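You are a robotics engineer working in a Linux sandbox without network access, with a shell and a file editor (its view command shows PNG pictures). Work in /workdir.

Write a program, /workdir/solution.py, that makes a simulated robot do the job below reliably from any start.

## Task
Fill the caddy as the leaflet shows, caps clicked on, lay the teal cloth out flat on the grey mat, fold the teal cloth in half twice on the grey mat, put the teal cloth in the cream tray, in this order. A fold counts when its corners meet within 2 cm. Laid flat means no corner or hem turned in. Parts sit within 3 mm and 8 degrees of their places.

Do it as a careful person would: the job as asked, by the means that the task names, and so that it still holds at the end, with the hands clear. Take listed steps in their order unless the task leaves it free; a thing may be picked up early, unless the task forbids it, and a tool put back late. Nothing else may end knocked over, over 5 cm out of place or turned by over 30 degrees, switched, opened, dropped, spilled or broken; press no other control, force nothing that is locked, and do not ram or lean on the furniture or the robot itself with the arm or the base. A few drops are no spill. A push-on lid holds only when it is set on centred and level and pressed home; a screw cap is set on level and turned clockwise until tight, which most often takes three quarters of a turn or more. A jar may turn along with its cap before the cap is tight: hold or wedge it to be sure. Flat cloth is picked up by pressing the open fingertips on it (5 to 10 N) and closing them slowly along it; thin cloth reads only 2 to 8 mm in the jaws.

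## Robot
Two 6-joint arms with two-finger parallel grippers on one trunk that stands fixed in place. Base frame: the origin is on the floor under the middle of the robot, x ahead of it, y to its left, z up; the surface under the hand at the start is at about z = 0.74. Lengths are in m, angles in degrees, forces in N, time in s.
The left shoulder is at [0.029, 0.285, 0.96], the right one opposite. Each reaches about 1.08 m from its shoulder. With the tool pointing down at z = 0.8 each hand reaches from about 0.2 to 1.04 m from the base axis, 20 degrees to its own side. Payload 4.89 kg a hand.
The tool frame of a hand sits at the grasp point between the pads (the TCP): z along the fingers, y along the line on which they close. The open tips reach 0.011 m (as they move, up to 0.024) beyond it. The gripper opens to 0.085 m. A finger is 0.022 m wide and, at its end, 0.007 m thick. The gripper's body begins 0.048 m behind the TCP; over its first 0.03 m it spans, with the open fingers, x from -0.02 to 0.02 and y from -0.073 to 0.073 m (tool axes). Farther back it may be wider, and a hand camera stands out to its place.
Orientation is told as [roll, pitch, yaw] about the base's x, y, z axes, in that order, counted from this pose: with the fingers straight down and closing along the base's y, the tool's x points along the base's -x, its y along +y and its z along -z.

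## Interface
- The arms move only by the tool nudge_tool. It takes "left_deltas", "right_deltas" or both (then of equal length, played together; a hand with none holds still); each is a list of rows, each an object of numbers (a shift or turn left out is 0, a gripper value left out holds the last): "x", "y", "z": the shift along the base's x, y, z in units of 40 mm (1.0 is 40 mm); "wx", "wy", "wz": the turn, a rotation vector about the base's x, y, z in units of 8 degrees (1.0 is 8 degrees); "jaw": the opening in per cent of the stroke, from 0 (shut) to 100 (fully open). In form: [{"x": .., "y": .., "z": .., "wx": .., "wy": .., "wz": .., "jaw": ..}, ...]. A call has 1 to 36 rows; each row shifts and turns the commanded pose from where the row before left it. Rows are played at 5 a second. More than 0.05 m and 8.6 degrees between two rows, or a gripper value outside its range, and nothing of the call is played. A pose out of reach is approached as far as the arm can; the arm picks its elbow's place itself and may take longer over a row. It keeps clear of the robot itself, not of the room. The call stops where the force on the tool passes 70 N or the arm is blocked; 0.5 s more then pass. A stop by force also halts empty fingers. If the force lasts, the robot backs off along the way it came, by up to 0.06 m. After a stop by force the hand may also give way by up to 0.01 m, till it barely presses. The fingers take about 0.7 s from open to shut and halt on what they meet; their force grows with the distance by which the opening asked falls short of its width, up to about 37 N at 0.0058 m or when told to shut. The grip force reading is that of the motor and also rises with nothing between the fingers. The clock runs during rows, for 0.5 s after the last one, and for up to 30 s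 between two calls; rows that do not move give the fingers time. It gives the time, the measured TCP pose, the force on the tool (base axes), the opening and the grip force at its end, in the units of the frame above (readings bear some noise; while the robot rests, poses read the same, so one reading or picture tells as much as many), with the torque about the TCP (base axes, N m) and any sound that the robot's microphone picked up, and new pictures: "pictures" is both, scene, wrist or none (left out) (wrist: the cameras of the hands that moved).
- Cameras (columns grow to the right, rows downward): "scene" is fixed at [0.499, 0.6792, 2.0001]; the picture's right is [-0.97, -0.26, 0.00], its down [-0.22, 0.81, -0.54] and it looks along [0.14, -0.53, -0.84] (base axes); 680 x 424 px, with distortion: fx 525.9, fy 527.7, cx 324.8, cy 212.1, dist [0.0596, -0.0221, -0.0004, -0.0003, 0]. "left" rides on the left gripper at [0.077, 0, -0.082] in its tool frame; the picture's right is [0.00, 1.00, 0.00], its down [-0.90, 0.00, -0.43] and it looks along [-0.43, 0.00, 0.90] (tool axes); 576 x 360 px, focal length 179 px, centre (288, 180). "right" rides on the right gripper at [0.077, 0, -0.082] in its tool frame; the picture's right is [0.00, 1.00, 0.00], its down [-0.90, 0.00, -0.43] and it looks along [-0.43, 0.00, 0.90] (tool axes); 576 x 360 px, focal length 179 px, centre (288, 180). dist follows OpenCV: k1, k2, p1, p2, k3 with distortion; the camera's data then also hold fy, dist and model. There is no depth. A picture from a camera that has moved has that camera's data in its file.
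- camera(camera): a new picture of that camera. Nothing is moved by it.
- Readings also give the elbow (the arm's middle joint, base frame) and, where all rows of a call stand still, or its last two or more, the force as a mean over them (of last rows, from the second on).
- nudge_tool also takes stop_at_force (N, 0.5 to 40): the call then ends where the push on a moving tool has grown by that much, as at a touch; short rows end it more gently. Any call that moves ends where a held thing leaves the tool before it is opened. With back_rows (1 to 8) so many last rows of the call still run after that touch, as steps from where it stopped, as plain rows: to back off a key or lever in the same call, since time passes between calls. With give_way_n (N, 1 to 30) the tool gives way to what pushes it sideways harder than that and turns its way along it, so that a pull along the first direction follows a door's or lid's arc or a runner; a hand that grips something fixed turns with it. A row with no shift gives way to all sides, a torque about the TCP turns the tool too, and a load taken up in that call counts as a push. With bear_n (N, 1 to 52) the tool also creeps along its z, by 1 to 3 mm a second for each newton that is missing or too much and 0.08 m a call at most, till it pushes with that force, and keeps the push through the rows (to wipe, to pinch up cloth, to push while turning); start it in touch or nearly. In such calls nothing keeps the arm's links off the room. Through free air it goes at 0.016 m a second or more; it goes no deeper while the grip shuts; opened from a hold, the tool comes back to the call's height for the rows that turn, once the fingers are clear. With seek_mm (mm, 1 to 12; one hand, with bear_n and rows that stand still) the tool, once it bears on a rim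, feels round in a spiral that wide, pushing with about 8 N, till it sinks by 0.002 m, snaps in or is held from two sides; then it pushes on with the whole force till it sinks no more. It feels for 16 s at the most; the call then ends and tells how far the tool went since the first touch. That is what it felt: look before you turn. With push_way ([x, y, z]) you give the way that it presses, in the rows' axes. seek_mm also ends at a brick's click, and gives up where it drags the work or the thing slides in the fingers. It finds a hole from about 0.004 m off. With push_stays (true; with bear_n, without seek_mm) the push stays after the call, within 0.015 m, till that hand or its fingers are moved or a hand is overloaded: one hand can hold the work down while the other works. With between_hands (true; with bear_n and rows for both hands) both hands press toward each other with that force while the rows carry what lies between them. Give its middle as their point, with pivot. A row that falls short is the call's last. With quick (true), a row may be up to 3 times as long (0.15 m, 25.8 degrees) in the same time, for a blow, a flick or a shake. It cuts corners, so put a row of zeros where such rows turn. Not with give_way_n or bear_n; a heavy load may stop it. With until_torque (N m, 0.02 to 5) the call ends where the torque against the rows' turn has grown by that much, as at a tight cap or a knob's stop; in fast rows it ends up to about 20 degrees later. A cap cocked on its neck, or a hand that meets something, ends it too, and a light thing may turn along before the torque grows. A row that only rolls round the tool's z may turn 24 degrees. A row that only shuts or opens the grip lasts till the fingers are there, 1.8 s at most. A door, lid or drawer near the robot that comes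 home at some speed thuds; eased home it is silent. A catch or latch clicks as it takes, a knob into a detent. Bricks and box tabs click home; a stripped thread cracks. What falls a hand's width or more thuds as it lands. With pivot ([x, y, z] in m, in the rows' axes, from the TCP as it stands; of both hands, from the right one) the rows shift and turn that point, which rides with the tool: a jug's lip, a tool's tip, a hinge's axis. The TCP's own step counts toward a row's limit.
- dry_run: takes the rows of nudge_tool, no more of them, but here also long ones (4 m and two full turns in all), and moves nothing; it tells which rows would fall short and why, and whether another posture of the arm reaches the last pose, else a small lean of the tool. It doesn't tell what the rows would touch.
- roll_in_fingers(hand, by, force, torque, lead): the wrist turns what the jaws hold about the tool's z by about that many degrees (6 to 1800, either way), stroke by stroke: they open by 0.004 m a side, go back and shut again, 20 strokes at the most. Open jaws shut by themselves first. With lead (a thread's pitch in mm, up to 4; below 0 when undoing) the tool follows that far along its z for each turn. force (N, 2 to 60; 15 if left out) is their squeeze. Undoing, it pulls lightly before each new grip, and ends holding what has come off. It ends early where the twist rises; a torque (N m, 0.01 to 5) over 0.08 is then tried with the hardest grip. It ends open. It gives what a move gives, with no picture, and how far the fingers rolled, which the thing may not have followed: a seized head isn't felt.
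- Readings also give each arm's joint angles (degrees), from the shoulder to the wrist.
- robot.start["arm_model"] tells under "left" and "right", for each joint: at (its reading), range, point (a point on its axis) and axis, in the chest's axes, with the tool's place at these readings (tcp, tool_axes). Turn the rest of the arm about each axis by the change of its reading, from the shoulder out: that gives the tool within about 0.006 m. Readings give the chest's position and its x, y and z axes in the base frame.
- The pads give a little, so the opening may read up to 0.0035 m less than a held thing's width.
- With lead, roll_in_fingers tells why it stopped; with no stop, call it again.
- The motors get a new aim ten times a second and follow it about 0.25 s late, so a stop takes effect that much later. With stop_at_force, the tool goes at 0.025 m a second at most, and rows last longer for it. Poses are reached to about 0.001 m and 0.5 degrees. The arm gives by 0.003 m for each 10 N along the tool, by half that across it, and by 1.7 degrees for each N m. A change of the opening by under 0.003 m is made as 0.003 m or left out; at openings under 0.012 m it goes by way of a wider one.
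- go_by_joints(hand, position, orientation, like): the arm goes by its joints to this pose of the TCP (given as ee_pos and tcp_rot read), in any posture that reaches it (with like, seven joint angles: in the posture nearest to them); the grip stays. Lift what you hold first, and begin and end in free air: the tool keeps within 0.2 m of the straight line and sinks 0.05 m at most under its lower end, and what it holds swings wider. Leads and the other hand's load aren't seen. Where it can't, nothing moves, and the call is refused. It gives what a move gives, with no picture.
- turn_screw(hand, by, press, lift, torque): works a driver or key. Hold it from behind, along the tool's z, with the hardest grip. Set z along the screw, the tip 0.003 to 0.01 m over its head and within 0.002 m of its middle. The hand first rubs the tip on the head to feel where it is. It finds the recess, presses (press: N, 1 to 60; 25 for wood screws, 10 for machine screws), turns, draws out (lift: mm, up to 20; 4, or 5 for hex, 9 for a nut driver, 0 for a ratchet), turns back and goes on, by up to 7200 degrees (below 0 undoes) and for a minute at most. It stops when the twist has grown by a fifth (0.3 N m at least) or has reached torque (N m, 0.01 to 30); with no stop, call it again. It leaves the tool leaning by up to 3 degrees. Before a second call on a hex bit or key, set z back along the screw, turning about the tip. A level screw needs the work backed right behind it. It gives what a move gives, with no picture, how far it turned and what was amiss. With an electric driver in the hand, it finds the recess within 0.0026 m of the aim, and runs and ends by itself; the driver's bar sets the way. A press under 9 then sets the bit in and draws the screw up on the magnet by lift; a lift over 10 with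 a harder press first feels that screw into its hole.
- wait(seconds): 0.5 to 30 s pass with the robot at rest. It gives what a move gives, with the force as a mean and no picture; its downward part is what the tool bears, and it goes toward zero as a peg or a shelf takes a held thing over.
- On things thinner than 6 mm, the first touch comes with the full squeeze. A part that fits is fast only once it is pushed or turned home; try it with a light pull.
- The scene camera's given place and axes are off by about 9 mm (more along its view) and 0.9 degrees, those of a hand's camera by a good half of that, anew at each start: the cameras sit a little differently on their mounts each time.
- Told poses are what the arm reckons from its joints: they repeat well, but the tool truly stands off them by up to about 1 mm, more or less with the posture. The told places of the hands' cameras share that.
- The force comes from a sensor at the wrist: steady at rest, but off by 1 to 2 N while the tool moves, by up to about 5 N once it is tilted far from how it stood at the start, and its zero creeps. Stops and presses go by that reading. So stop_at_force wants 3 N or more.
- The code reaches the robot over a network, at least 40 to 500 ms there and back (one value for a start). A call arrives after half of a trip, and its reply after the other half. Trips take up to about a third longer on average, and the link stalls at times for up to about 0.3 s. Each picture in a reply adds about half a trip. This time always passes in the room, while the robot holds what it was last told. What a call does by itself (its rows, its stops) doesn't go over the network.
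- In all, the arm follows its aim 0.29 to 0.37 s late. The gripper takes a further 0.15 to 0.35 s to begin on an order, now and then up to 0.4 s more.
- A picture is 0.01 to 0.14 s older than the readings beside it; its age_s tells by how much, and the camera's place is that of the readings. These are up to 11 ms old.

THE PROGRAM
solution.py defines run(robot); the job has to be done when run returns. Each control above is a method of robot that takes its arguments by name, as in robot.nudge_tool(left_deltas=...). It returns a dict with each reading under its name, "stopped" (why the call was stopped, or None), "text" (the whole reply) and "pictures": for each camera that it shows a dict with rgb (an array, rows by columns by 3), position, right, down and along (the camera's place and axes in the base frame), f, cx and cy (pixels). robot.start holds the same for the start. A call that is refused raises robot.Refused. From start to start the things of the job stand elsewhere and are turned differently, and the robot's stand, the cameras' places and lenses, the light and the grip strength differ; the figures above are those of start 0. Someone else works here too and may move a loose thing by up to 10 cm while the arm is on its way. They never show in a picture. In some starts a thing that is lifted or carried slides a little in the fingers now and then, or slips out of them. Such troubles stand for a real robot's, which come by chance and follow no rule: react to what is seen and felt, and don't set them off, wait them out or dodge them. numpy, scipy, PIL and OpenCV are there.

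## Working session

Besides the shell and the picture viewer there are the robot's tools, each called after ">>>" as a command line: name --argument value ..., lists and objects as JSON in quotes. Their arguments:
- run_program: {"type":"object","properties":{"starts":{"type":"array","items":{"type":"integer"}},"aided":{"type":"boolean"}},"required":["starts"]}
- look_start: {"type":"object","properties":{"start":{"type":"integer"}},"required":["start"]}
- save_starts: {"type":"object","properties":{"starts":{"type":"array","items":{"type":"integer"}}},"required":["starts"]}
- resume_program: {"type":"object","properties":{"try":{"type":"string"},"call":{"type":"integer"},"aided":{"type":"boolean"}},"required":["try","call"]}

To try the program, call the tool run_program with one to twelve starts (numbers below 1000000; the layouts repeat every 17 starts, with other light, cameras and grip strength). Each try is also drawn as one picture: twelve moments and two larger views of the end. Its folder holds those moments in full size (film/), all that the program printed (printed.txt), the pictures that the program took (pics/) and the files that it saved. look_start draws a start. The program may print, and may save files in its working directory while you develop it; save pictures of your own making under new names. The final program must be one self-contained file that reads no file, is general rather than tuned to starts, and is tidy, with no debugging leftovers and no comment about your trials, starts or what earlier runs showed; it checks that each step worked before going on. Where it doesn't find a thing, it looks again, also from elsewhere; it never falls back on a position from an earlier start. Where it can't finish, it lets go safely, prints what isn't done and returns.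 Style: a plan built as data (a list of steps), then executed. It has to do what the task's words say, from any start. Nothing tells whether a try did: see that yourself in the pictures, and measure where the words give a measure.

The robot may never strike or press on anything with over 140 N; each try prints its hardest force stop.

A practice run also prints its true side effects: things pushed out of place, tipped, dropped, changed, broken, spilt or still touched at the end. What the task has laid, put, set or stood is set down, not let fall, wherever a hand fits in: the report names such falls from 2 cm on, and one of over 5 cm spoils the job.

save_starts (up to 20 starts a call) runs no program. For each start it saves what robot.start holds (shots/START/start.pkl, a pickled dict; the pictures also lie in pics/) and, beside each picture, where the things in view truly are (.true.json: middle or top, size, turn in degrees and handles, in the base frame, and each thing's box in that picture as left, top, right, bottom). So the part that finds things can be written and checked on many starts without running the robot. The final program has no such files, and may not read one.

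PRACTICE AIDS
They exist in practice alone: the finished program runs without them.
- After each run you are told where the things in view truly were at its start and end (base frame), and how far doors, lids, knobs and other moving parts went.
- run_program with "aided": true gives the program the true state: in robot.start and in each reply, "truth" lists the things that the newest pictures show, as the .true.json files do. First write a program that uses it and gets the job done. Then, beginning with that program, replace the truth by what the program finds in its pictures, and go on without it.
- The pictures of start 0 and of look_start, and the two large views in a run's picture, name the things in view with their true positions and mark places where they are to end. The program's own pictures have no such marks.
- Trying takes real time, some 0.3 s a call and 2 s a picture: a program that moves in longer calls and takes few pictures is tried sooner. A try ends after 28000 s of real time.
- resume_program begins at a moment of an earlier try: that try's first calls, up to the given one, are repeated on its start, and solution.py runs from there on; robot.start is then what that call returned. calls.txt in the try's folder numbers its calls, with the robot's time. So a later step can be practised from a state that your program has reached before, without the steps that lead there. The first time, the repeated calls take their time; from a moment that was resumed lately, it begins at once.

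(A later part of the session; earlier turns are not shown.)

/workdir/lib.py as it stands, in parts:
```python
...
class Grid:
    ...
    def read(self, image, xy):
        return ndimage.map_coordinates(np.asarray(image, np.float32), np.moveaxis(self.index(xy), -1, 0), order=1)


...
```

```bash
cd /workdir; cat dev/i_spread.py dev/h_handle.py
```

```text
# ---------------------------------------------------------------- spreading the cloth

PATIENCE = 1650
LANE = -0.09
FLAT_AHEAD = -0.02
ALONG_HEM, OFF_HEM = 0.042, 0.022
DIAGONAL = CLOTH_SIDE * 2 ** 0.5
# The far left corner ends up on top of the folded cloth, where nothing holds it down.
MOST_CURL = {"left": 0.005, "right": 0.016}


def take_tip(place, hand, tip, along, yaw=0.0, clear=0.008):
    """Pinches the cloth a little way in from a point of its outline: at a corner, on the hem that runs most this way."""
    hem, other_hem = sorted(tip.hems, key=lambda h: -h @ along)
    for more, force in ((0.0, 8), (0.008, 10), (0.014, 12)):
        if 70 < tip.angle < 125:
            xy, way = tip.xy + (ALONG_HEM + more / 2) * hem + OFF_HEM * other_hem, hem
        else:
            xy, way = tip.xy + (0.045 + more / 2) * tip.inward, tip.inward
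        usual = closing_along(way, yaw - 20 * SIDE[hand])
        turned = next((y for y in (usual, wrap(usual + 180), 0.0) if clear_of_caddy(place, xy, y)), -90.0)
        if pinch(place, {hand: (xy, down(turned))}, 0.048 + more, clear, force):
            return
    raise Lost("the cloth can't be pinched up")


def put_down(place, hand):
    rig = place.rig
    rig.shift(0.025, **{hand: tips_over(place, hand, tips_of(rig, hand), 0.012, down(rig.yaw(hand)))})
    release(place, hand)


def trail(place, hand):
    """Lets the cloth hang from the hand and drags it down along the mat: its lowest corner comes to lie last."""
    rig, side, other = place.rig, SIDE[hand], OTHER[hand]
    axes = down(rig.yaw(hand))

    def over(left, height):
        return {hand: tips_over(place, hand, place.spot(LANE, 0.03 + left * side), height, axes)}

    place.fly(**{other: aside(place, other)})
    here = tips_of(rig, hand)
    carry(place, {hand: tips_over(place, hand, here, max(here[2], 0.2), axes)}, over(-0.1, 0.42), still=2)
    carry(place, over(-0.14, 0.37), over(0.17, 0.08), over(0.22, 0.07), step=0.03)
    return look_at_cloth(place, other, place.spot(LANE, -0.06 * side), 0.91)


def take_diagonal(place, hand, doubtful=False):
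    """From one hold anywhere, goes from corner to corner till the hands hold two opposite ones. Gives their distance.

    A doubtful first hold is given up in any case."""
    rig = place.rig
    for count in range(8):
        outline, other = trail(place, hand), OTHER[hand]
        tip = outline.end(-SIDE[hand] * heading(place.mat.yaw + 90))
        length = dist(at(tip.xy, 0), tips_of(rig, hand))
        note('trail', round(length, 3), round(tip.angle), held(place))  #DEV
        show('trail', outline, [tip.xy], place.spot(LANE, 0.03))  #DEV
        if doubtful or length < 0.275:
            put_down(place, hand)
            place.fly(**{hand: aside(place, hand)})
        take_tip(place, other, tip, (-1) ** count * heading(place.mat.yaw))
        if not doubtful and length >= 0.275:
            width = stretch(place, {each: down(rig.yaw(each)) for each in HANDS}, 0.25, DIAGONAL - 0.045)
            if width > 0.28:
                return width
            release(place, hand, gap=0.06)
        hand, doubtful = other, False
    raise Lost("the cloth doesn't hang out to its length")


def stretch(place, axes, height, most):
    """Lifts the cloth with both hands and draws them apart till it is taut. Gives the width at which it just is."""
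    rig, middle = place.rig, place.spot(-0.03, 0.0)
    left, right = (tips_of(rig, hand)[:2] for hand in HANDS)
    width = max(0.17, min(dist(left, right), most) - 0.03)
    askew, stations = wrap(bearing(left - right) - 90 - place.mat.yaw), []
    for share in np.linspace(0, 1, 2 + int(abs(askew) / 25)):
        angle = (1 - share) * askew
        tools = {hand: turn(share * rig.twist(rig.axes(hand), axes[hand])) @ rig.axes(hand) for hand in HANDS}
        stations.append(abreast(place, (1 - share) * (left + right) / 2 + share * middle, place.mat.yaw + angle,
                                np.interp(abs(angle), [30, 60], [width, max(width, dist(left, right))]),
                                np.interp(share, [0, 1], [0.14 - 0.06 * (abs(askew) > 45), height]), tools))
    carry(place, *stations, step=0.03, still=2)

    def pull():
        return (rig.force("right") - rig.force("left"))[:2] @ heading(place.mat.yaw + 90) / 2

    slack = pull()
    while width < most:
        width += 0.012
        carry(place, abreast(place, middle, place.mat.yaw, width, height, axes), still=3)
        if pull() - slack > 0.9:
            break
    note('stretch', round(width, 3), round(pull() - slack, 1), round(slack, 1), held(place))  #DEV
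    return width - 0.008 - 0.004 * (pull() - slack)


def drag_down(place, axes, width, way):
    """Lays what hangs from both hands by drawing it toward the robot as they sink; way lists (ahead, height)."""
    carry(place, *(abreast(place, place.spot(ahead, 0.0), place.mat.yaw, width, height, axes) for ahead, height in way),
          step=0.025)


def take_neighbours(place, width):
    """From two opposite corners, lays a triangle and moves the right hand to its point."""
    rig = place.rig
    axes = {hand: down(rig.yaw(hand)) for hand in HANDS}
    drag_down(place, axes, width, ((0.09, 0.24), (0.09, 0.21), (-0.1, 0.05), (-0.15, 0.014)))
    release(place, "right")
    outline = look_at_cloth(place, "right", place.spot(-0.03, -0.03))
    tip = outline.end(heading(place.mat.yaw))
    show('triangle', outline, [tip.xy], place.spot(-.02, 0))  #DEV
    take_tip(place, "right", tip, -heading(place.mat.yaw + 90), yaw=65)


def whole_hems(place, outline, flaw):
    """Pairs of grips near two corners that a whole hem joins, for both hands to reach; the best first.

    Corners that are held come to lie best, so a hem that ends at the flaw, if one is given, goes before the others."""
    corners, found = [tip for tip in outline.corners() if 65 < tip.angle < 115], []
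    for left in corners:
        for right in corners:
            way, length = unit(left.xy - right.xy), dist(left.xy, right.xy)
            askew = abs(wrap(bearing(way) - place.mat.yaw - 90))
            if not (CLOTH_SIDE - 0.03 < length < CLOTH_SIDE + 0.015 and askew < 100):
                continue
            grips, bent = {}, np.abs(outline.depth(np.linspace(left.xy, right.xy, 30))).max()
            for hand, tip in zip(HANDS, (left, right)):
                hem, other_hem = sorted(tip.hems, key=lambda h: -SIDE[hand] * h @ way)
                xy = tip.xy + ALONG_HEM * hem + OFF_HEM * other_hem
                yaw = closing_along(hem, np.clip(bearing(way) - 90 - 90 * SIDE[hand], -70, 70))
                behind_other_hand = other_hem @ heading(place.mat.yaw) > 0.7
                grips[hand] = (xy, down(yaw, 20 * behind_other_hand * np.sign(other_hem @ heading(yaw)) * heading(yaw)))
                tool = tips_over(place, hand, xy, 0.0, grips[hand][1]).axes
                if not (tool[2, 2] < -0.85 and abs(tool[2, 1]) < 0.05 and place.table.covers(tip.xy, -0.005)
                        and clear_of_caddy(place, xy, yaw)):
                    bent = np.inf
            if bent < 0.025:
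                flaws = abs(left.angle - 90) + abs(right.angle - 90) + 1000 * (bent + abs(length - CLOTH_SIDE))
                turned_over = (outline.centre - left.xy) @ across(way) > 0
                leaves_flaw = flaw is not None and min(dist(flaw, left.xy), dist(flaw, right.xy)) > 0.06
                found.append((flaws + askew / 9 + 25 * turned_over + 50 * leaves_flaw, grips))
    return [grips for _, grips in sorted(found, key=lambda f: f[0])]


def pinch_both(place, grips, gap):
    """Pinches with both hands; one that gets nothing tries again farther in, wider and harder."""
    inward, empty = unit(grips["right"][0] - grips["left"][0]), HANDS
    for count in range(3):
        tries = {hand: (grips[hand][0] + 0.003 * count * SIDE[hand] * inward, grips[hand][1]) for hand in empty}
        holding = pinch(place, tries, gap + 0.006 * count, force=PINCH_FORCE + 2 * count)
        empty = [hand for hand in empty if hand not in holding]
        if not empty:
            return
    raise Lost("the cloth can't be pinched up")


def far_hem_grips(place, outline):
    """Places inside the hem that lies farthest ahead, to draw the cloth by, and the length of that hem."""
    left, right = (outline.end(heading(place.mat.yaw + 45 * SIDE[hand]), 0.008).xy for hand in HANDS)
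    way, length = unit(left - right), dist(left, right)
    middle = outline.edge((left + right) / 2 + 0.05 * across(way), -across(way)) + 0.04 * across(way)
    middle = max((middle, (left + right) / 2 + 0.04 * across(way)), key=lambda xy: xy @ across(way))
    half = max(length / 2 - 0.05, 0.088)
    return {hand: (middle + SIDE[hand] * half * way, down(closing_along(way))) for hand in HANDS}, length


def draw_onto_mat(place, grips, hem_length):
    """With both hands pressing on the cloth, slides it square onto the mat and draws its far hem straight."""
    rig = place.rig
    slack = CLOTH_SIDE - hem_length
    width = dist(grips["left"][0], grips["right"][0]) + (slack if 0 < slack < 0.04 else 0.0)
    goal = {hand: tips_over(place, hand, place.spot(FLAT_AHEAD + CLOTH_SIDE / 2 - 0.04, SIDE[hand] * width / 2), 0.0,
                            down(place.mat.yaw), rig.gap(hand)) for hand in HANDS}
    for _ in range(3):
        if rig.move(0.01, 1, dict(bear_n=9, push_way=DOWNWARD), **goal) or not rig.felt_leave():
            break
    rise(place, HANDS, 0.04)


def lay_over_edge(place):
    """Lays the cloth down with its held hem just beyond the table's edge, where that falls straight by its own weight,
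    and slides it back onto the mat. False if too little of it lay on the table: the left hand then still holds it."""
    rig, edge = place.rig, place.table.low[0]
    askew = wrap(bearing(tips_of(rig, "left") - tips_of(rig, "right")) - place.mat.yaw - 90)
    axes = {hand: down(rig.yaw(hand) - askew) for hand in HANDS}
    width = stretch(place, axes, 0.31, CLOTH_SIDE - 0.03)
    drag_down(place, axes, width, ((edge + 0.29, 0.3), (edge + 0.29, 0.26), (edge + 0.07, 0.045), (edge - 0.03, 0.012)))
    rig.set_gap(right=0.04)
    rise(place, ["right"], 0.06)
    outline = look_at_cloth(place, "right", place.spot(edge + 0.09, -0.05), 0.95)
    grips, hem_length = far_hem_grips(place, outline)
    depth = min((xy - place.spot(edge, 0.0)) @ heading(place.mat.yaw) for xy, _ in grips.values())
    note('edge', round(depth, 3), round(hem_length, 3))  #DEV
    show('edge', outline, [g[0] for g in grips.values()], place.spot(-.06, 0))  #DEV
    if depth < 0.1 or hem_length < 0.17 or outline.depth([xy for xy, _ in grips.values()]).min() < 0.005:
        carry(place, {"left": tips_over(place, "left", tips_of(rig, "left"), 0.06, axes["left"])})
        return False
    press_on(place, {"right": grips["right"]}, 0.07, 6, push_stays=True)
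    rig.set_gap(left=0.04)
    rise(place, ["left"], 0.06)
    press_on(place, {"left": grips["left"]}, 0.07, 6)
    draw_onto_mat(place, grips, hem_length)
    return True


def tauten(place, quad):
    """Presses on two opposite corners and draws them apart by as much as they lack; then the other two."""
    rig = place.rig
    for ahead in (1, -1):
        ends = {hand: quad.point(ahead * SIDE[hand], SIDE[hand]) for hand in HANDS}
        way, slack = unit(ends["left"] - ends["right"]), DIAGONAL - dist(*ends.values())
        grips = {hand: (xy - SIDE[hand] * 0.06 * way, down(closing_along(across(way)))) for hand, xy in ends.items()}
        press_on(place, grips, 0.05, 8)
        out = at(way * np.clip(slack / 2 + 0.003, 0.003, 0.02), 0.0)
        rig.move(0.003, 2, dict(bear_n=8, push_way=DOWNWARD),
                 **{hand: Pose(rig.position(hand) + SIDE[hand] * out) for hand in HANDS})
        rise(place, HANDS, 0.04)


def far_curls(place, quad):
    """How high the two far corners curl up, from how much farther they seem to reach in a flat view than in a steep one."""
    ahead, sights = heading(quad.yaw), {hand: [] for hand in HANDS}
    for behind, z, lean in ((0.02, 0.85, 0), (0.11, 0.79, 25)):
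        place.fly(z, 2, **{hand: place.hover(hand, quad.point(1, 0.85 * SIDE[hand]) - behind * ahead, z, quad.yaw,
                                             lean=lean * ahead) for hand in HANDS})
        for hand in HANDS:
            view, corner = place.rig.look(hand), quad.point(1, SIDE[hand])
            grid, out = around(corner, 0.07), unit(corner - quad.centre)
            teal = view.sample(grid.pixels(view, CLOTH_Z), view.colour("teal")) > 0.5
            teal = cv2.morphologyEx(teal.astype(np.uint8), cv2.MORPH_OPEN, disc(1.5)) > 0
            tip = np.max((grid.xy[teal] - view.origin[:2]) @ out, initial=0.0)
            sights[hand].append((tip + view.origin[:2] @ out, tip / (view.origin[2] - CLOTH_Z)))
        wide(place, 'curl')  #DEV
    rise(place, HANDS, 0.06, ROW_SHIFT)
    curls = {hand: (flat[0] - steep[0]) / max(flat[1] - steep[1], 0.5) for hand, (steep, flat) in sights.items()}
    for hand in HANDS: c = truth(); note('curl', hand, round(1000 * curls[hand], 1), round(1000 * (c[np.argmin(np.linalg.norm(c[:, :2] - quad.point(1, SIDE[hand]), axis=1)), 2] - MAT_Z)))  #DEV
    return curls


def off_tray(place, points):
    """How far these points lie outside the tray's rim; below zero, inside."""
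    return np.abs((points - place.tray.centre) @ frame(place.tray.yaw)).max(-1) - TRAY_SIDE / 2


def take_from_tray(place, outline, setbacks):
    """Pinches a cloth that lies in or on the tray, well clear of the rim."""
    points = outline.grid.xy[outline.mask][::40]
    xy = points[np.argmax(np.minimum(np.abs(off_tray(place, points)) - 0.02, outline.depth(points)))]
    if not pinch(place, {"left": (xy, down(place.tray.yaw + 40 * (setbacks % 3)))}, 0.048, 0.02):
        raise Lost("the cloth can't be pinched up")


def take_heap(place, outline, setbacks):
    """Pinches a cloth that lies anyhow at one of its ends. Gives the hand that holds it."""
    hand = "left" if (outline.centre - place.mat.centre) @ heading(place.mat.yaw + 90) > -0.03 else "right"
    place.fly(**{OTHER[hand]: aside(place, OTHER[hand])})
    if outline.area < 0.5 * CLOTH_SIDE ** 2:
        outline = look_at_cloth(place, hand, outline.centre)
    way = heading(place.mat.yaw + (30 + 70 * (setbacks % 3)) * SIDE[hand])
    if place.free_corner is not None:
        way, place.free_corner = unit(place.free_corner - outline.centre), None
    tip = outline.end(way)
    show('heap', outline, [tip.xy])  #DEV
    take_tip(place, hand, tip, -heading(place.mat.yaw), clear=0.012)
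    return hand


def lay_out(place, outline, flaw, setbacks):
    """Picks the cloth up as it lies and lays it out anew; after each setback in a row, by another hold."""
    hems = whole_hems(place, outline, flaw) if outline.area > 0.6 * CLOTH_SIDE ** 2 else []
    if place.tray and off_tray(place, outline.points).min() < 0:
        place.fly(right=aside(place, "right"))
        place.free_corner = None
        take_from_tray(place, look_at_cloth(place, "left", outline.centre - [0.06, 0.0], 0.97), setbacks)
        take_neighbours(place, take_diagonal(place, "left", doubtful=True))
    elif setbacks < len(hems):
        grips = hems[setbacks]
        show('hem', outline, [g[0] for g in grips.values()], place.spot(-.02, 0)); note('hem', [bearing(g[1][:, 1]) - 90 for g in grips.values()])  #DEV
        pinch_both(place, grips, 0.048)
    else:
        take_neighbours(place, take_diagonal(place, take_heap(place, outline, setbacks - len(hems))))
    for _ in range(3):
        if lay_over_edge(place):
            return
        take_neighbours(place, take_diagonal(place, "left", doubtful=True))
    raise Lost("the cloth doesn't hang open")


def let_cloth_go(place):
    """Sets down on the mat whatever the hands still hold of the cloth."""
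    rig = place.rig
    holding = [hand for hand in HANDS if EMPTY_GAP < rig.gap(hand) < 0.012]
    for hand in HANDS:
        if hand not in holding:
            place.fly(**{hand: aside(place, hand)})
    if holding:
        for height in (0.2, 0.02):
            rig.shift(0.03, **{hand: tips_over(place, hand, place.spot(-0.03, 0.18 * SIDE[hand] * (len(holding) - 1) / 2),
                                               height, down(rig.yaw(hand))) for hand in holding})
        release(place, *holding)


def lay_flat(place):
    """Lays the cloth out, and again from a better hold, till all its four hems show straight and at full length."""
    tautened, laid, setbacks = False, 0, 0
    while place.rig.reply["time"] < PATIENCE:
        outline = overview(place)
        quad, share = Quad(outline, place.mat.yaw), outline.area / CLOTH_SIDE ** 2
        note('quad', quad.sides, round(quad.ragged, 4), quad.lacks, round(quad.skew, 1), round(quad.yaw), quad.centre - place.mat.centre)  #DEV
        show('laid', outline, quad.corners, place.spot(-.02, 0))  #DEV
        short, lenience = CLOTH_SIDE - quad.sides.min(), 0.001 * np.clip(laid - 1, 0, 4)
        flaw = quad.corners[np.argmin(np.linalg.norm(quad.corners - quad.centre, axis=1) - quad.lacks)]
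        nearly = share > 0.97 and short < 0.016 and on_mat(place, outline.points, 0.02)
        if nearly and not tautened:
            curls = far_curls(place, quad)
            for hand in HANDS:
                if curls[hand] > MOST_CURL[hand] + 2 * lenience:
                    nearly, flaw = False, quad.point(1, SIDE[hand])
        uneven = max(short, quad.ragged + 0.001, quad.lacks.max() - 0.001)
        if nearly and uneven < (0.009 + lenience if tautened else 0.006) and on_mat(place, outline.points, 0.003):
            return
        try:
            tautened = nearly and not tautened
            if tautened:
                note('TAUTEN')  #DEV
                tauten(place, quad)
            else:
                lay_out(place, outline, flaw if share > 0.93 else None, setbacks + (laid % 3 == 0 < laid))
                laid, setbacks = laid + 1, 0
        except Lost as trouble:
            note('LOST', trouble)  #DEV
            setbacks += 1
            let_cloth_go(place)
    raise Failed("the cloth doesn't come to lie flat")


# ---------------------------------------------------------------- handling the cloth

PINCH_FORCE = 8
EMPTY_GAP = 0.0007
LOW_TRAVEL_Z = 0.86


class Lost(Exception):
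    """The cloth isn't in the fingers, or doesn't lie as it should."""


class Untidy(Lost):
    """The cloth lies about as it should, but not well enough to be sure of."""


def closing_along(way, about=0.0):
    """The yaw nearest to the given one at which the fingers close along this direction."""
    return about + wrap(bearing(way) - 90 - about, 180)


def tips_over(place, hand, xy, height, axes, gap=0.0):
    """The pose with the lowest edge of the finger tips so high over this point of the mat."""
    def tcp(tool):
        return at(xy, MAT_Z + height) - tip_reach(gap) * tool[:, 2] + 0.011 * abs(tool[2, 0]) * UP

    leant = axes
    for _ in range(2):
        leant = place.rig.leaning(hand, [tcp(leant), tcp(leant) + 0.03 * UP], axes, level=height < 0.05)
    return Pose(tcp(leant), leant)


def tips_of(rig, hand):
    """Where the finger tips are; their height counts from the mat."""
    return rig.position(hand) + tip_reach(rig.gap(hand)) * rig.axes(hand)[:, 2] - MAT_Z * UP


def clear_of_caddy(place, xy, yaw):
    """Whether a hand that is turned so can pinch there without touching what stands in the caddy."""
    return room(obstacles(place, None), hand_boxes(0.0, 0.03, 0), xy, yaw) > 0.006


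def rise(place, hands, height, step=0.02, still=0):
    rig = place.rig
    rig.shift(step, still, **{hand: Pose(rig.position(hand) + height * UP) for hand in hands})


def press_on(place, grips, gap, force, clear=0.006, **options):
    """Sets the open finger tips of one or both hands on the cloth. A grip is a point and the tool's axes."""
    rig = place.rig
    low = {hand: tips_over(place, hand, xy, clear, axes, gap) for hand, (xy, axes) in grips.items()}
    place.fly(LOW_TRAVEL_Z, **{hand: Pose(pose.position + 0.03 * UP, pose.axes, gap) for hand, pose in low.items()})
    if any(dist(rig.position(hand), pose.position) > 0.04 for hand, pose in low.items()):
        raise Lost("the hand doesn't get to the cloth")
    rig.shift(0.015, 1, **low)
    rig.play({hand: [{}] * 5 for hand in grips}, bear_n=force, push_way=DOWNWARD, **options)


def lift_grip(place, hands):
    """Shuts the fingers and lifts them off the mat. Gives the hands that hold cloth."""
    rig = place.rig
    rig.set_gap(**{hand: 0.0 for hand in hands})
    rig.shift(0.008, 2, **{hand: Pose(rig.position(hand) + 0.016 * UP, gap=0.0) for hand in hands})
    note('gaps', {h: (rig.gap(h), rig.reply[h + '_grasp_force']) for h in hands})  #DEV
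    return [hand for hand in hands if rig.gap(hand) > EMPTY_GAP]


def pinch(place, grips, gap, clear=0.006, force=PINCH_FORCE):
    """Gathers the cloth under the finger tips and lifts it a little. Gives the hands that hold it."""
    rig = place.rig
    press_on(place, grips, gap, force, clear)
    for _ in range(4):
        now = max(0.013, *map(rig.gap, grips))
        rows = [{"jaw": float(100 * g / STROKE)} for g in np.linspace(now, 0.013, 2 + int(max(now - 0.02, 0) / 0.006))[1:]]
        if rig.play({hand: rows for hand in grips}, bear_n=force, push_way=DOWNWARD):
            break
    return lift_grip(place, grips)


def unpinch(place, gap):
    """Presses what both hands have pinched up down again, and smooths it by opening the fingers on it."""
    rise(place, HANDS, -0.012, 0.006)
    for rows in ([{}] * 5, [{"jaw": float(100 * g / STROKE)} for g in np.linspace(0.013, gap, 8)]):
        place.rig.play({hand: rows for hand in HANDS}, bear_n=PINCH_FORCE, push_way=DOWNWARD)
    place.rig.set_gap(left=gap, right=gap)
    rise(place, HANDS, 0.04)


def scoop(place, hand, edge, out, level, travel):
    """Takes all layers at a point of the cloth's edge: the outer finger, tilted down onto the mat, slides in and pushes
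    them up against the inner one. Hand and jaws take short turns, so that this one doesn't shift the top layer."""
    rig, gap = place.rig, travel + 0.004

    def pose(opening, height):
        axes = turn(at(across(out), 0) * np.degrees(np.arcsin(0.003 / (opening + 0.007)))) @ level
        closing = axes[:, 1] * np.sign(axes[:2, 1] @ out)
        pad = at(edge + (opening - travel) * out, MAT_Z + height + 0.007 * abs(axes[2, 1]) + 0.011 * abs(axes[2, 0]))
        return Pose(pad - closing * opening / 2 - tip_reach(opening) * axes[:, 2], axes)

    place.fly(LOW_TRAVEL_Z, **{hand: pose(gap, 0.035)._replace(gap=gap)})
    rig.shift(0.015, 2, **{hand: pose(gap, 0.006)})
    if dist(rig.position(hand), pose(gap, 0.006).position) > 0.006:
        raise Lost("the hand doesn't get to the cloth")
    rig.play({hand: [{}] * 5}, bear_n=PINCH_FORCE, push_way=DOWNWARD)
    height, path = rig.position(hand)[2] - pose(gap, 0.0).position[2], []
    for opening in np.arange(gap - 0.004, 0.0155, -0.004):
        path += [pose(opening + 0.002, height), Pose(None, None, opening)]
    rig.go(hand, *path, pose(0.012, height), bear_n=PINCH_FORCE, push_way=DOWNWARD)
    return bool(lift_grip(place, [hand]))


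def carry(place, *stations, step=ROW_SHIFT, still=0):
    """Takes hands that hold the cloth through stations, each a pose per hand, and makes sure that they still do."""
    rig = place.rig
    for poses in stations:
        rig.shift(step, still, **poses)
        if any(rig.gap(hand) < EMPTY_GAP for hand in poses):
            raise Lost("the cloth slipped from the fingers")
        if any(dist(rig.position(hand), pose.position) > 0.02 for hand, pose in poses.items()):
            raise Lost("the hand is held up")


def sweep(place, stations, step=ROW_SHIFT, still=0):
    """Like carry, but without a halt at the stations."""
    rig = place.rig
    if not rig.move(step, still, **{hand: [poses[hand] for poses in stations] for hand in stations[0]}):
        carry(place, stations[-1], step=step, still=still)
    if any(rig.gap(hand) < EMPTY_GAP for hand in stations[0]):
        raise Lost("the cloth slipped from the fingers")


def release(place, *hands, gap=0.035):
    rig = place.rig
    rig.set_gap(**{hand: gap for hand in hands})
    rig.shift(0.02, **{hand: Pose(rig.position(hand) - 0.05 * rig.axes(hand)[:, 2]) for hand in hands})


def abreast(place, middle, angle, width, height, axes):
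    """Both hands side by side, facing this way, with their finger tips so far apart."""
    return {hand: tips_over(place, hand, middle + SIDE[hand] * width / 2 * heading(angle + 90), height, axes[hand])
            for hand in HANDS}


def aside(place, hand):
    return place.hover(hand, place.spot(-0.12, 0.33 * SIDE[hand]), 0.95)


def look_at_cloth(place, hand, xy, z=0.93):
    outline = see_cloth([place.look_from(hand, place.hover(hand, xy + [0.04, 0.0], z), z)], around(xy))
    if outline is None:
        raise Lost("the cloth isn't where it was laid")
    return outline


def overview(place):
    """The cloth's outline, seen by both hands from over the mat, or else from over the rest of the table."""
    rig, views = place.rig, []
    for ahead, out, z in ((-0.06, 0.11, 1.0), (0.04, 0.3, 1.05), (-0.12, 0.42, 1.05)):
        place.fly(still=2, **{hand: place.hover(hand, place.spot(ahead, out * SIDE[hand]), z) for hand in HANDS})
        views += [rig.look(hand) for hand in HANDS]
        outline = see_cloth(views, place.grid(0.003))
        if outline:
            return see_cloth(views, around(outline.centre))
    raise Failed("the teal cloth is not to be seen on the table")


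def on_mat(place, points, margin=0.0):
    return bool(np.all(np.abs((points - place.mat.centre) @ frame(place.mat.yaw)) < MAT_SIDE / 2 + margin))
```

```bash
cd /workdir; cat > t_cr.py <<'E'
import re,glob,numpy as np,itertools
rows=[]
for f in sorted(glob.glob('/workdir/runs/0[5-7]*/log.txt')):
    cl=cr=None; last=''; quad=None; unp=0; nb=0; lacks=None
    for l in open(f):
        if not l.startswith('# '): continue
        w=l.split(); k=w[2] if len(w)>2 else ''
        if k=='curl':
            if w[3]=='left': cl=(float(w[4]),int(w[5]))
            else: cr=(float(w[4]),int(w[5]))
            unp=nb=0
        elif k=='quad': quad=l
        elif k=='UNPINCH': unp+=1
        elif k=='TRUE':
            last=w[3]; nb+=last=='bare'
            if last=='laid' and quad: lacks=[round(1000*float(x)) for x in re.findall(r'\[([^\]]*)\]',quad)[1].split()]
        elif k=='ERR' and last=='fold2' and cr:
            c=np.array([[float(v) for v in m] for m in re.findall(r'\((-?\d+), (-?\d+), (?:np.float64\()?(-?[\d.]+)',l)])
            s=max(np.linalg.norm(a-b) for a,b in itertools.combinations(c,2))
            rows.append((cr[0],cr[1],cl[0],cl[1],round(s),f.split('/')[3],lacks,nb,unp,c[np.argsort(c[:,2])].astype(int).tolist())); cr=None
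for r in sorted(rows): print(*r)
E
python3 t_cr.py | sed 's/, /,/g'
```

```text
-3.5 2 -3.5 1 12 055_start102 [4,6,3,1] 3 0 [[-1,6,1],[7,-3,1],[-4,-5,2],[-1,1,5]]
-3.2 1 -5.3 1 16 055_start100 [4,5,4,4] 4 0 [[10,3,1],[-2,-7,1],[-5,2,3],[-3,3,8]]
-2.9 2 -5.8 1 138 069_start117 [3,6,-1,2] 2 0 [[-3,50,1],[-15,-2,1],[-8,38,1],[27,-85,2]]
-2.6 1 4.9 6 14 070_start130 [3,6,4,5] 3 0 [[-3,5,1],[7,-5,1],[-5,1,2],[0,-2,8]]
-1.9 1 2.6 1 18 055_start96 [3,9,5,5] 3 0 [[-5,8,1],[8,-5,1],[-5,-8,2],[2,5,7]]
-1.7 2 -2.1 1 15 070_start138 [5,3,2,1] 3 0 [[8,1,1],[-1,3,2],[-6,0,5],[-2,-5,6]]
-1.6 1 9.6 12 16 055_start104 [1,7,4,5] 2 0 [[7,2,1],[-4,1,1],[0,3,9],[-4,-6,10]]
-1.6 2 -0.0 2 20 070_start138 [5,3,3,3] 3 0 [[9,5,1],[-3,0,1],[-8,-4,5],[1,-1,7]]
-1.5 1 8.1 11 22 069_start114 [3,0,9,3] 3 0 [[8,0,1],[-4,9,1],[-3,-2,1],[-2,-7,16]]
-1.2 1 7.1 10 17 070_start128 [3,2,4,5] 3 0 [[8,2,1],[-3,-1,1],[-5,2,2],[-1,-2,15]]
-1.0 4 -3.0 1 13 070_start125 [2,4,6,-1] 2 0 [[6,1,1],[3,2,6],[-5,0,8],[-4,-4,8]]
-0.6 1 -1.8 1 13 069_start112 [3,5,3,1] 2 0 [[7,3,1],[-1,3,1],[-4,-2,7],[-2,-3,8]]
-0.5 1 -2.7 1 12 070_start136 [2,4,6,4] 3 0 [[-1,-1,1],[7,1,1],[-5,3,2],[0,-4,5]]
-0.5 2 -2.2 1 16 070_start139 [3,4,4,4] 3 0 [[5,-6,1],[-1,5,2],[1,-2,9],[-5,2,11]]
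0.0 2 4.9 6 16 070_start131 [1,6,1,3] 4 0 [[7,2,1],[0,6,6],[-4,-2,9],[-2,-6,12]]
0.5 2 1.4 3 15 069_start118 [1,6,4,3] 4 0 [[10,1,1],[-3,-2,1],[-3,2,1],[-4,-2,6]]
0.5 4 5.1 1 18 070_start125 [5,2,5,3] 5 0 [[9,1,1],[-2,-2,4],[-4,0,13],[-2,2,13]]
1.5 3 -7.5 1 17 070_start130 [3,4,1,4] 5 1 [[6,-2,1],[0,10,1],[-4,-1,7],[-1,-6,8]]
2.6 4 -4.1 1 143 069_start116 [5,4,3,3] 3 0 [[-7,63,1],[-17,-34,1],[-1,48,2],[25,-76,4]]
2.9 1 1.6 5 12 070_start131 [4,2,2,3] 3 0 [[5,-2,1],[0,-1,3],[-4,5,6],[-1,-2,10]]
3.3 7 -0.0 1 18 055_start97 [5,3,4,-2] 2 0 [[7,1,1],[-1,-2,3],[-4,-3,15],[-2,3,17]]
3.4 1 -3.6 1 18 070_start129 [5,5,2,8] 4 1 [[3,-3,1],[-6,3,2],[7,-6,10],[-5,6,11]]
4.3 6 0.0 3 10 070_start135 [3,5,5,1] 3 0 [[6,2,1],[-3,-2,1],[-2,0,4],[-1,-1,7]]
5.6 7 8.7 13 24 055_start101 [2,2,2,7] 2 0 [[5,-4,1],[-5,12,1],[0,-4,2],[1,-3,19]]
5.9 9 3.9 4 13 070_start129 [2,5,1,2] 3 0 [[6,2,1],[-2,4,1],[-1,-3,2],[-3,-2,9]]
6.6 9 -2.1 1 23 070_start134 [2,10,4,2] 4 1 [[12,7,1],[-5,-3,5],[-3,2,6],[-4,-7,11]]
7.0 8 8.6 11 23 069_start120 [6,2,3,9] 4 0 [[6,0,1],[0,0,2],[-8,8,4],[3,-7,17]]
7.2 3 0.0 1 20 070_start134 [2,4,4,8] 3 0 [[-2,-1,1],[12,-3,7],[-7,1,12],[-2,3,13]]
9.1 1 0.0 1 39 070_start137 [4,5,2,10] 7 0 [[-5,-4,1],[20,-14,2],[-10,11,4],[-5,8,6]]
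9.6 11 -4.8 1 17 069_start109 [4,2,4,-1] 2 0 [[9,0,1],[-2,-4,2],[-6,6,5],[-2,-1,6]]
9.9 13 -2.8 2 17 070_start139 [5,4,5,8] 3 0 [[-1,-5,1],[5,-5,1],[-4,10,1],[0,0,7]]
10.9 12 -3.4 1 18 070_start136 [3,3,1,5] 3 0 [[5,-8,1],[1,4,3],[-4,7,5],[-3,-4,5]]
12.7 16 -8.4 1 16 055_start98 [1,4,4,6] 2 0 [[5,-4,1],[-1,-2,3],[-3,1,12],[0,4,14]]
```

```bash
cd /workdir; for a in "125 605" "130 438" "137 458" "137 475" "139 848"; do set -- $a; echo "== $a"; grep -B5 -E "^# $2 LOST" runs/070_start$1/log.txt | grep -v TRUE | sed -E 's/np.float64//g; s/F\[[^]]*\]//g; s/([0-9]\.[0-9]{3})[0-9]+/\1/g' | cut -c1-520 | tail -4; done
```

```text
== 125 605
# 604 curl right -2.1 1
# 604 hem [-0.357, -1.202]
605 1154.6 nudge fly<press_on  L [0.855, 0.140, 0.858] [0.0, -25.2, -0.7]  g0.085 0.1 R [0.709, 0.079, 0.858] [-0.2, -20.7, -0.9]  g0.048 0.0 right hand out of reach, approached as far as the arm can: row 6 (row 6: the arm would meet the other arm; short by 0.005 m and 0.0 degrees)
# 605 LOST the hand doesn't get to the cloth
== 130 438
# 437 curl right 7.6 9
# 437 hem [-2.545, -2.574]
438 861.5 nudge fly<press_on  L [0.799, 0.085, 0.858] [-0.3, -24.8, -1.2]  g0.085 0.1 R [0.656, 0.033, 0.858] [-0.2, -20.7, -2.4]  g0.048 0.2 right hand out of reach, approached as far as the arm can: row 7 (row 7: the arm would meet the other arm; short by 0.006 m and 0.0 degrees)
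# 438 LOST the hand doesn't get to the cloth
== 137 458
# 457 curl right 3.9 8
# 457 hem [-4.127, -2.499]
458 923.8 nudge fly<press_on  L [0.891, 0.054, 0.859] [-0.2, -24.7, -2.5]  g0.085 0.1 R [0.743, 0.005, 0.858] [-0.2, -20.9, -2.5]  g0.048 0.0 right hand out of reach, approached as far as the arm can: row 7 (row 7: the arm would meet the other arm; short by 0.004 m and 0.0 degrees)
# 458 LOST the hand doesn't get to the cloth
== 137 475
# 474 curl right 3.9 8
# 474 hem [-1.923, -7.154]
475 948.1 nudge fly<press_on  L [0.721, 0.038, 0.859] [0.3, -20.3, -1.9]  g0.048 0.1 R [0.959, 0.003, 0.858] [3.0, -33.3, -8.1]  g0.048 0.0 right hand out of reach, approached as far as the arm can: row 6 (row 6: the arm would meet the other arm; short by 0.019 m and 1.0 degrees)
# 475 LOST the hand doesn't get to the cloth
== 139 848
# 847 curl right 7.1 1
# 847 hem [-6.217, -1.920]
848 1499.0 nudge fly<press_on  L [0.843, 0.085, 0.858] [-0.2, -25.2, 1.1]  g0.085 0.1 R [0.705, 0.029, 0.858] [0.2, -20.9, -1.6]  g0.048 0.1 right hand out of reach, approached as far as the arm can: row 7 (row 7: the arm would meet the other arm; short by 0.01 m and 0.0 degrees)
# 848 LOST the hand doesn't get to the cloth
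```

```bash
cd /workdir; cat > t_hem.py <<'E'
import re,glob,numpy as np
rows=[]
for f in sorted(glob.glob('/workdir/runs/0[5-7]*/log.txt')):
    L=open(f).read().split('\n')
    for i,l in enumerate(L):
        if re.match(r'# \d+ hem ',l):
            prev=[x for x in L[max(0,i-6):i] if re.match(r'# \d+ curl',x)]
            m=re.findall(r'([LR]) \[([^\]]*)\] \[([^\]]*)\]',L[i+1])
            if len(m)<2: continue
            a,b=[np.array(eval(x[1])) for x in m]
            ask=np.degrees(np.arctan2(*(a-b)[1::-1]))-90
            lost='LOST' in L[i+2]
            # outcome: next laid line and curls
            out=[]; t0=float(L[i+1].split()[1])
            for x in L[i+2:]:
                if re.match(r'# \d+ (hem |DONE|TAUTEN)',x) or 'TRUE heap' in x: break
                if re.match(r'# \d+ LOST',x): out.append(' '.join(x.split()[2:7]))
                if re.match(r'# \d+ TRUE laid',x): out.append(x.split()[5])
                if re.match(r'# \d+ curl',x): out.append(x.split()[3][0]+x.split()[4]+'/'+x.split()[5])
                if re.match(r'\d+ [\d.]+ nudge',x): t1=float(x.split()[1])
            rows.append((round((ask+180)%360-180),f.split('/')[3],a[:2].round(2),b[:2].round(2),[x.split()[3][0]+x.split()[4] for x in prev],out,round(t1-t0)))
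for r in sorted(rows,key=lambda r:r[0]): print(*r)
E
python3 t_hem.py | tr -d "'"
```

```text
-95 050_start90 [0.93 0.06] [0.69 0.08] [] [1.0, l5.1/2, r2.3/4] 70
-95 055_start96 [0.88 0.06] [0.63 0.08] [] [1.0, l2.6/1, r-1.9/1] 84
-94 070_start131 [0.89 0.15] [0.63 0.17] [] [0.99, l1.6/5, r2.9/1] 84
-94 070_start139 [0.94 0.05] [0.69 0.06] [] [0.98, l15.1/18, r7.1/1] 75
-93 050_start92 [0.83 0.16] [0.59 0.18] [l21.4, r1.9] [1.0, l3.9/6, r3.7/1] 75
-93 070_start134 [0.79 0.17] [0.54 0.18] [l6.7, r3.7] [1.0, l-2.1/1, r6.6/9] 75
-92 070_start130 [0.88 0.07] [0.63 0.08] [l6.2, r6.5] [1.0, l11.2/13, r7.6/9] 91
-91 050_start93 [0.93 0.12] [0.68 0.12] [l17.3, r9.4] [0.99, l7.3/14, r15.2/1] 72
-91 055_start102 [0.89 0.06] [0.63 0.07] [l13.8, r-2.9] [1.0, l-3.5/1, r-3.5/2] 77
-91 070_start128 [0.9  0.14] [0.65 0.15] [] [1.0, l7.1/10, r-1.2/1] 76
-90 050_start89 [0.83 0.11] [0.57 0.11] [l11.0, r1.9] [1.0, l5.5/1, r2.2/1] 79
-90 070_start136 [0.89 0.06] [0.62 0.06] [] [0.99, l-2.7/1, r-0.5/1] 81
-89 069_start108 [0.93 0.12] [0.67 0.11] [] [] 64
-88 050_start91 [0.94 0.12] [0.68 0.11] [] [0.99, l2.2/1, r1.2/1] 76
-85 055_start103 [0.95 0.01] [ 0.75 -0.01] [] ["LOST the hand doesnt get", 0.93] 9
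-83 055_start103 [0.95 0.01] [ 0.75 -0.02] [] ["LOST the hand doesnt get", 0.93] 9
-72 070_start137 [0.89 0.05] [0.74 0.01] [l5.4, r3.9] ["LOST the hand doesnt get", 0.97, l5.8/11, r3.9/8] 20
-70 070_start130 [0.8  0.09] [0.66 0.03] [l11.2, r7.6] ["LOST the hand doesnt get", 1.0, l11.0/13, r7.8/9] 22
-68 070_start139 [0.84 0.09] [0.71 0.03] [l15.1, r7.1] ["LOST the hand doesnt get", 0.98, l14.8/18, r7.9/1] 15
-67 070_start125 [0.86 0.14] [0.71 0.08] [l11.9, r-2.1] ["LOST the hand doesnt get", 0.96, l11.6/15, r-1.6/1] 18
-12 070_start128 [0.72 0.2 ] [ 0.67 -0.05] [] [0.96, l-1.0/1, r-2.0/1] 73
-2 055_start103 [0.77 0.05] [ 0.76 -0.19] [] [0.93] 73
-2 055_start103 [0.77 0.05] [ 0.76 -0.2 ] [] [0.88] 73
-2 069_start112 [0.82 0.17] [ 0.82 -0.05] [] [1.0, l-1.8/1, r-0.6/1] 69
-2 070_start128 [0.87 0.18] [ 0.86 -0.06] [] [0.97, l7.6/10, r7.2/1] 70
-1 050_start93 [0.92 0.14] [ 0.91 -0.11] [] [] 34
-1 070_start130 [0.87 0.08] [ 0.86 -0.16] [l11.0, r7.8] [0.99, l-7.5/1, r1.5/3] 86
-1 070_start137 [0.75 0.06] [ 0.75 -0.19] [l6.3, r3.9] [0.98, l6.8/11, r2.0/7] 83
-1 070_start137 [0.76 0.02] [ 0.75 -0.22] [] [1.0, l0.0/1, r9.1/1] 78
0 069_start116 [0.81 0.18] [ 0.81 -0.06] [l9.2, r-2.7] [1.0, l-4.1/1, r2.6/4] 71
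0 070_start125 [0.92 0.14] [ 0.92 -0.11] [l11.6, r-1.6] [0.99, l5.1/1, r0.5/4] 76
1 050_start85 [0.65 0.09] [ 0.66 -0.15] [] [0.99, l0.4/3, r13.5/1] 75
1 055_start105 [0.72 0.07] [ 0.73 -0.17] [] [0.98, l5.6/6, r8.3/11] 68
1 070_start128 [0.66 0.19] [ 0.66 -0.06] [] [0.97, l-2.7/1, r3.7/3] 73
6 055_start106 [0.58 0.14] [ 0.61 -0.1 ] [] [0.98, l4.8/6, r-2.0/1] 80
9 050_start93 [0.7  0.13] [ 0.74 -0.12] [] [0.99, l6.2/14, r7.9/1] 72
82 070_start137 [0.72 0.04] [0.96 0.  ] [l5.8, r3.9] ["LOST the hand doesnt get", 0.97, l6.3/11, r3.9/8] 20
82 070_start137 [ 0.72 -0.15] [ 0.97 -0.19] [] [0.97, l9.0/10, r6.0/12] 88
83 055_start99 [0.58 0.  ] [ 0.83 -0.03] [] [0.98, l3.9/5, r2.5/3] 76
86 055_start98 [ 0.63 -0.07] [ 0.89 -0.09] [] [1.0, l-8.4/1, r12.7/16] 79
87 055_start103 [ 0.74 -0.17] [ 0.97 -0.18] [] [0.97, l-2.4/1, r7.2/12] 88
87 070_start138 [ 0.66 -0.02] [ 0.91 -0.03] [] [1.0, l-0.0/2, r-1.6/2] 78
88 050_start92 [ 0.59 -0.03] [ 0.84 -0.03] [] [0.98, l21.4/15, r1.9/6] 75
88 069_start109 [ 0.56 -0.01] [ 0.81 -0.02] [] [0.99, l-4.8/1, r9.6/11] 88
89 070_start139 [0.68 0.07] [0.92 0.06] [l14.8, r7.9] [0.98, l-2.8/2, r9.9/13] 73
90 050_start83 [ 0.52 -0.02] [ 0.77 -0.02] [l5.8, r11.7] [0.96, l3.5/3, r5.8/1] 69
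90 055_start97 [ 0.63 -0.04] [ 0.89 -0.04] [] [1.0, l-0.0/1, r3.3/7] 77
91 050_start85 [ 0.63 -0.14] [ 0.88 -0.13] [] [1.0, l8.2/1, r0.0/2] 80
91 050_start86 [ 0.73 -0.17] [ 0.98 -0.16] [] [0.98, l8.7/2, r10.1/17] 68
91 069_start122 [ 0.68 -0.14] [ 0.93 -0.14] [l12.5, r10.1] [] 59
91 070_start125 [ 0.68 -0.09] [ 0.92 -0.09] [] [0.98, l-3.0/1, r-1.0/4] 80
91 070_start135 [ 0.33 -0.09] [ 0.59 -0.09] [] [1.0, l0.0/3, r4.3/6] 95
92 050_start84 [ 0.33 -0.09] [ 0.59 -0.08] [] [1.0, l3.9/12, r3.9/7] 77
92 070_start137 [0.73 0.  ] [0.98 0.01] [l9.0, r6.0] [0.95] 77
94 070_start125 [ 0.68 -0.08] [ 0.93 -0.06] [] [0.95] 73
94 070_start139 [ 0.68 -0.11] [ 0.94 -0.09] [] [1.0, l-2.2/1, r-0.5/2] 75
```

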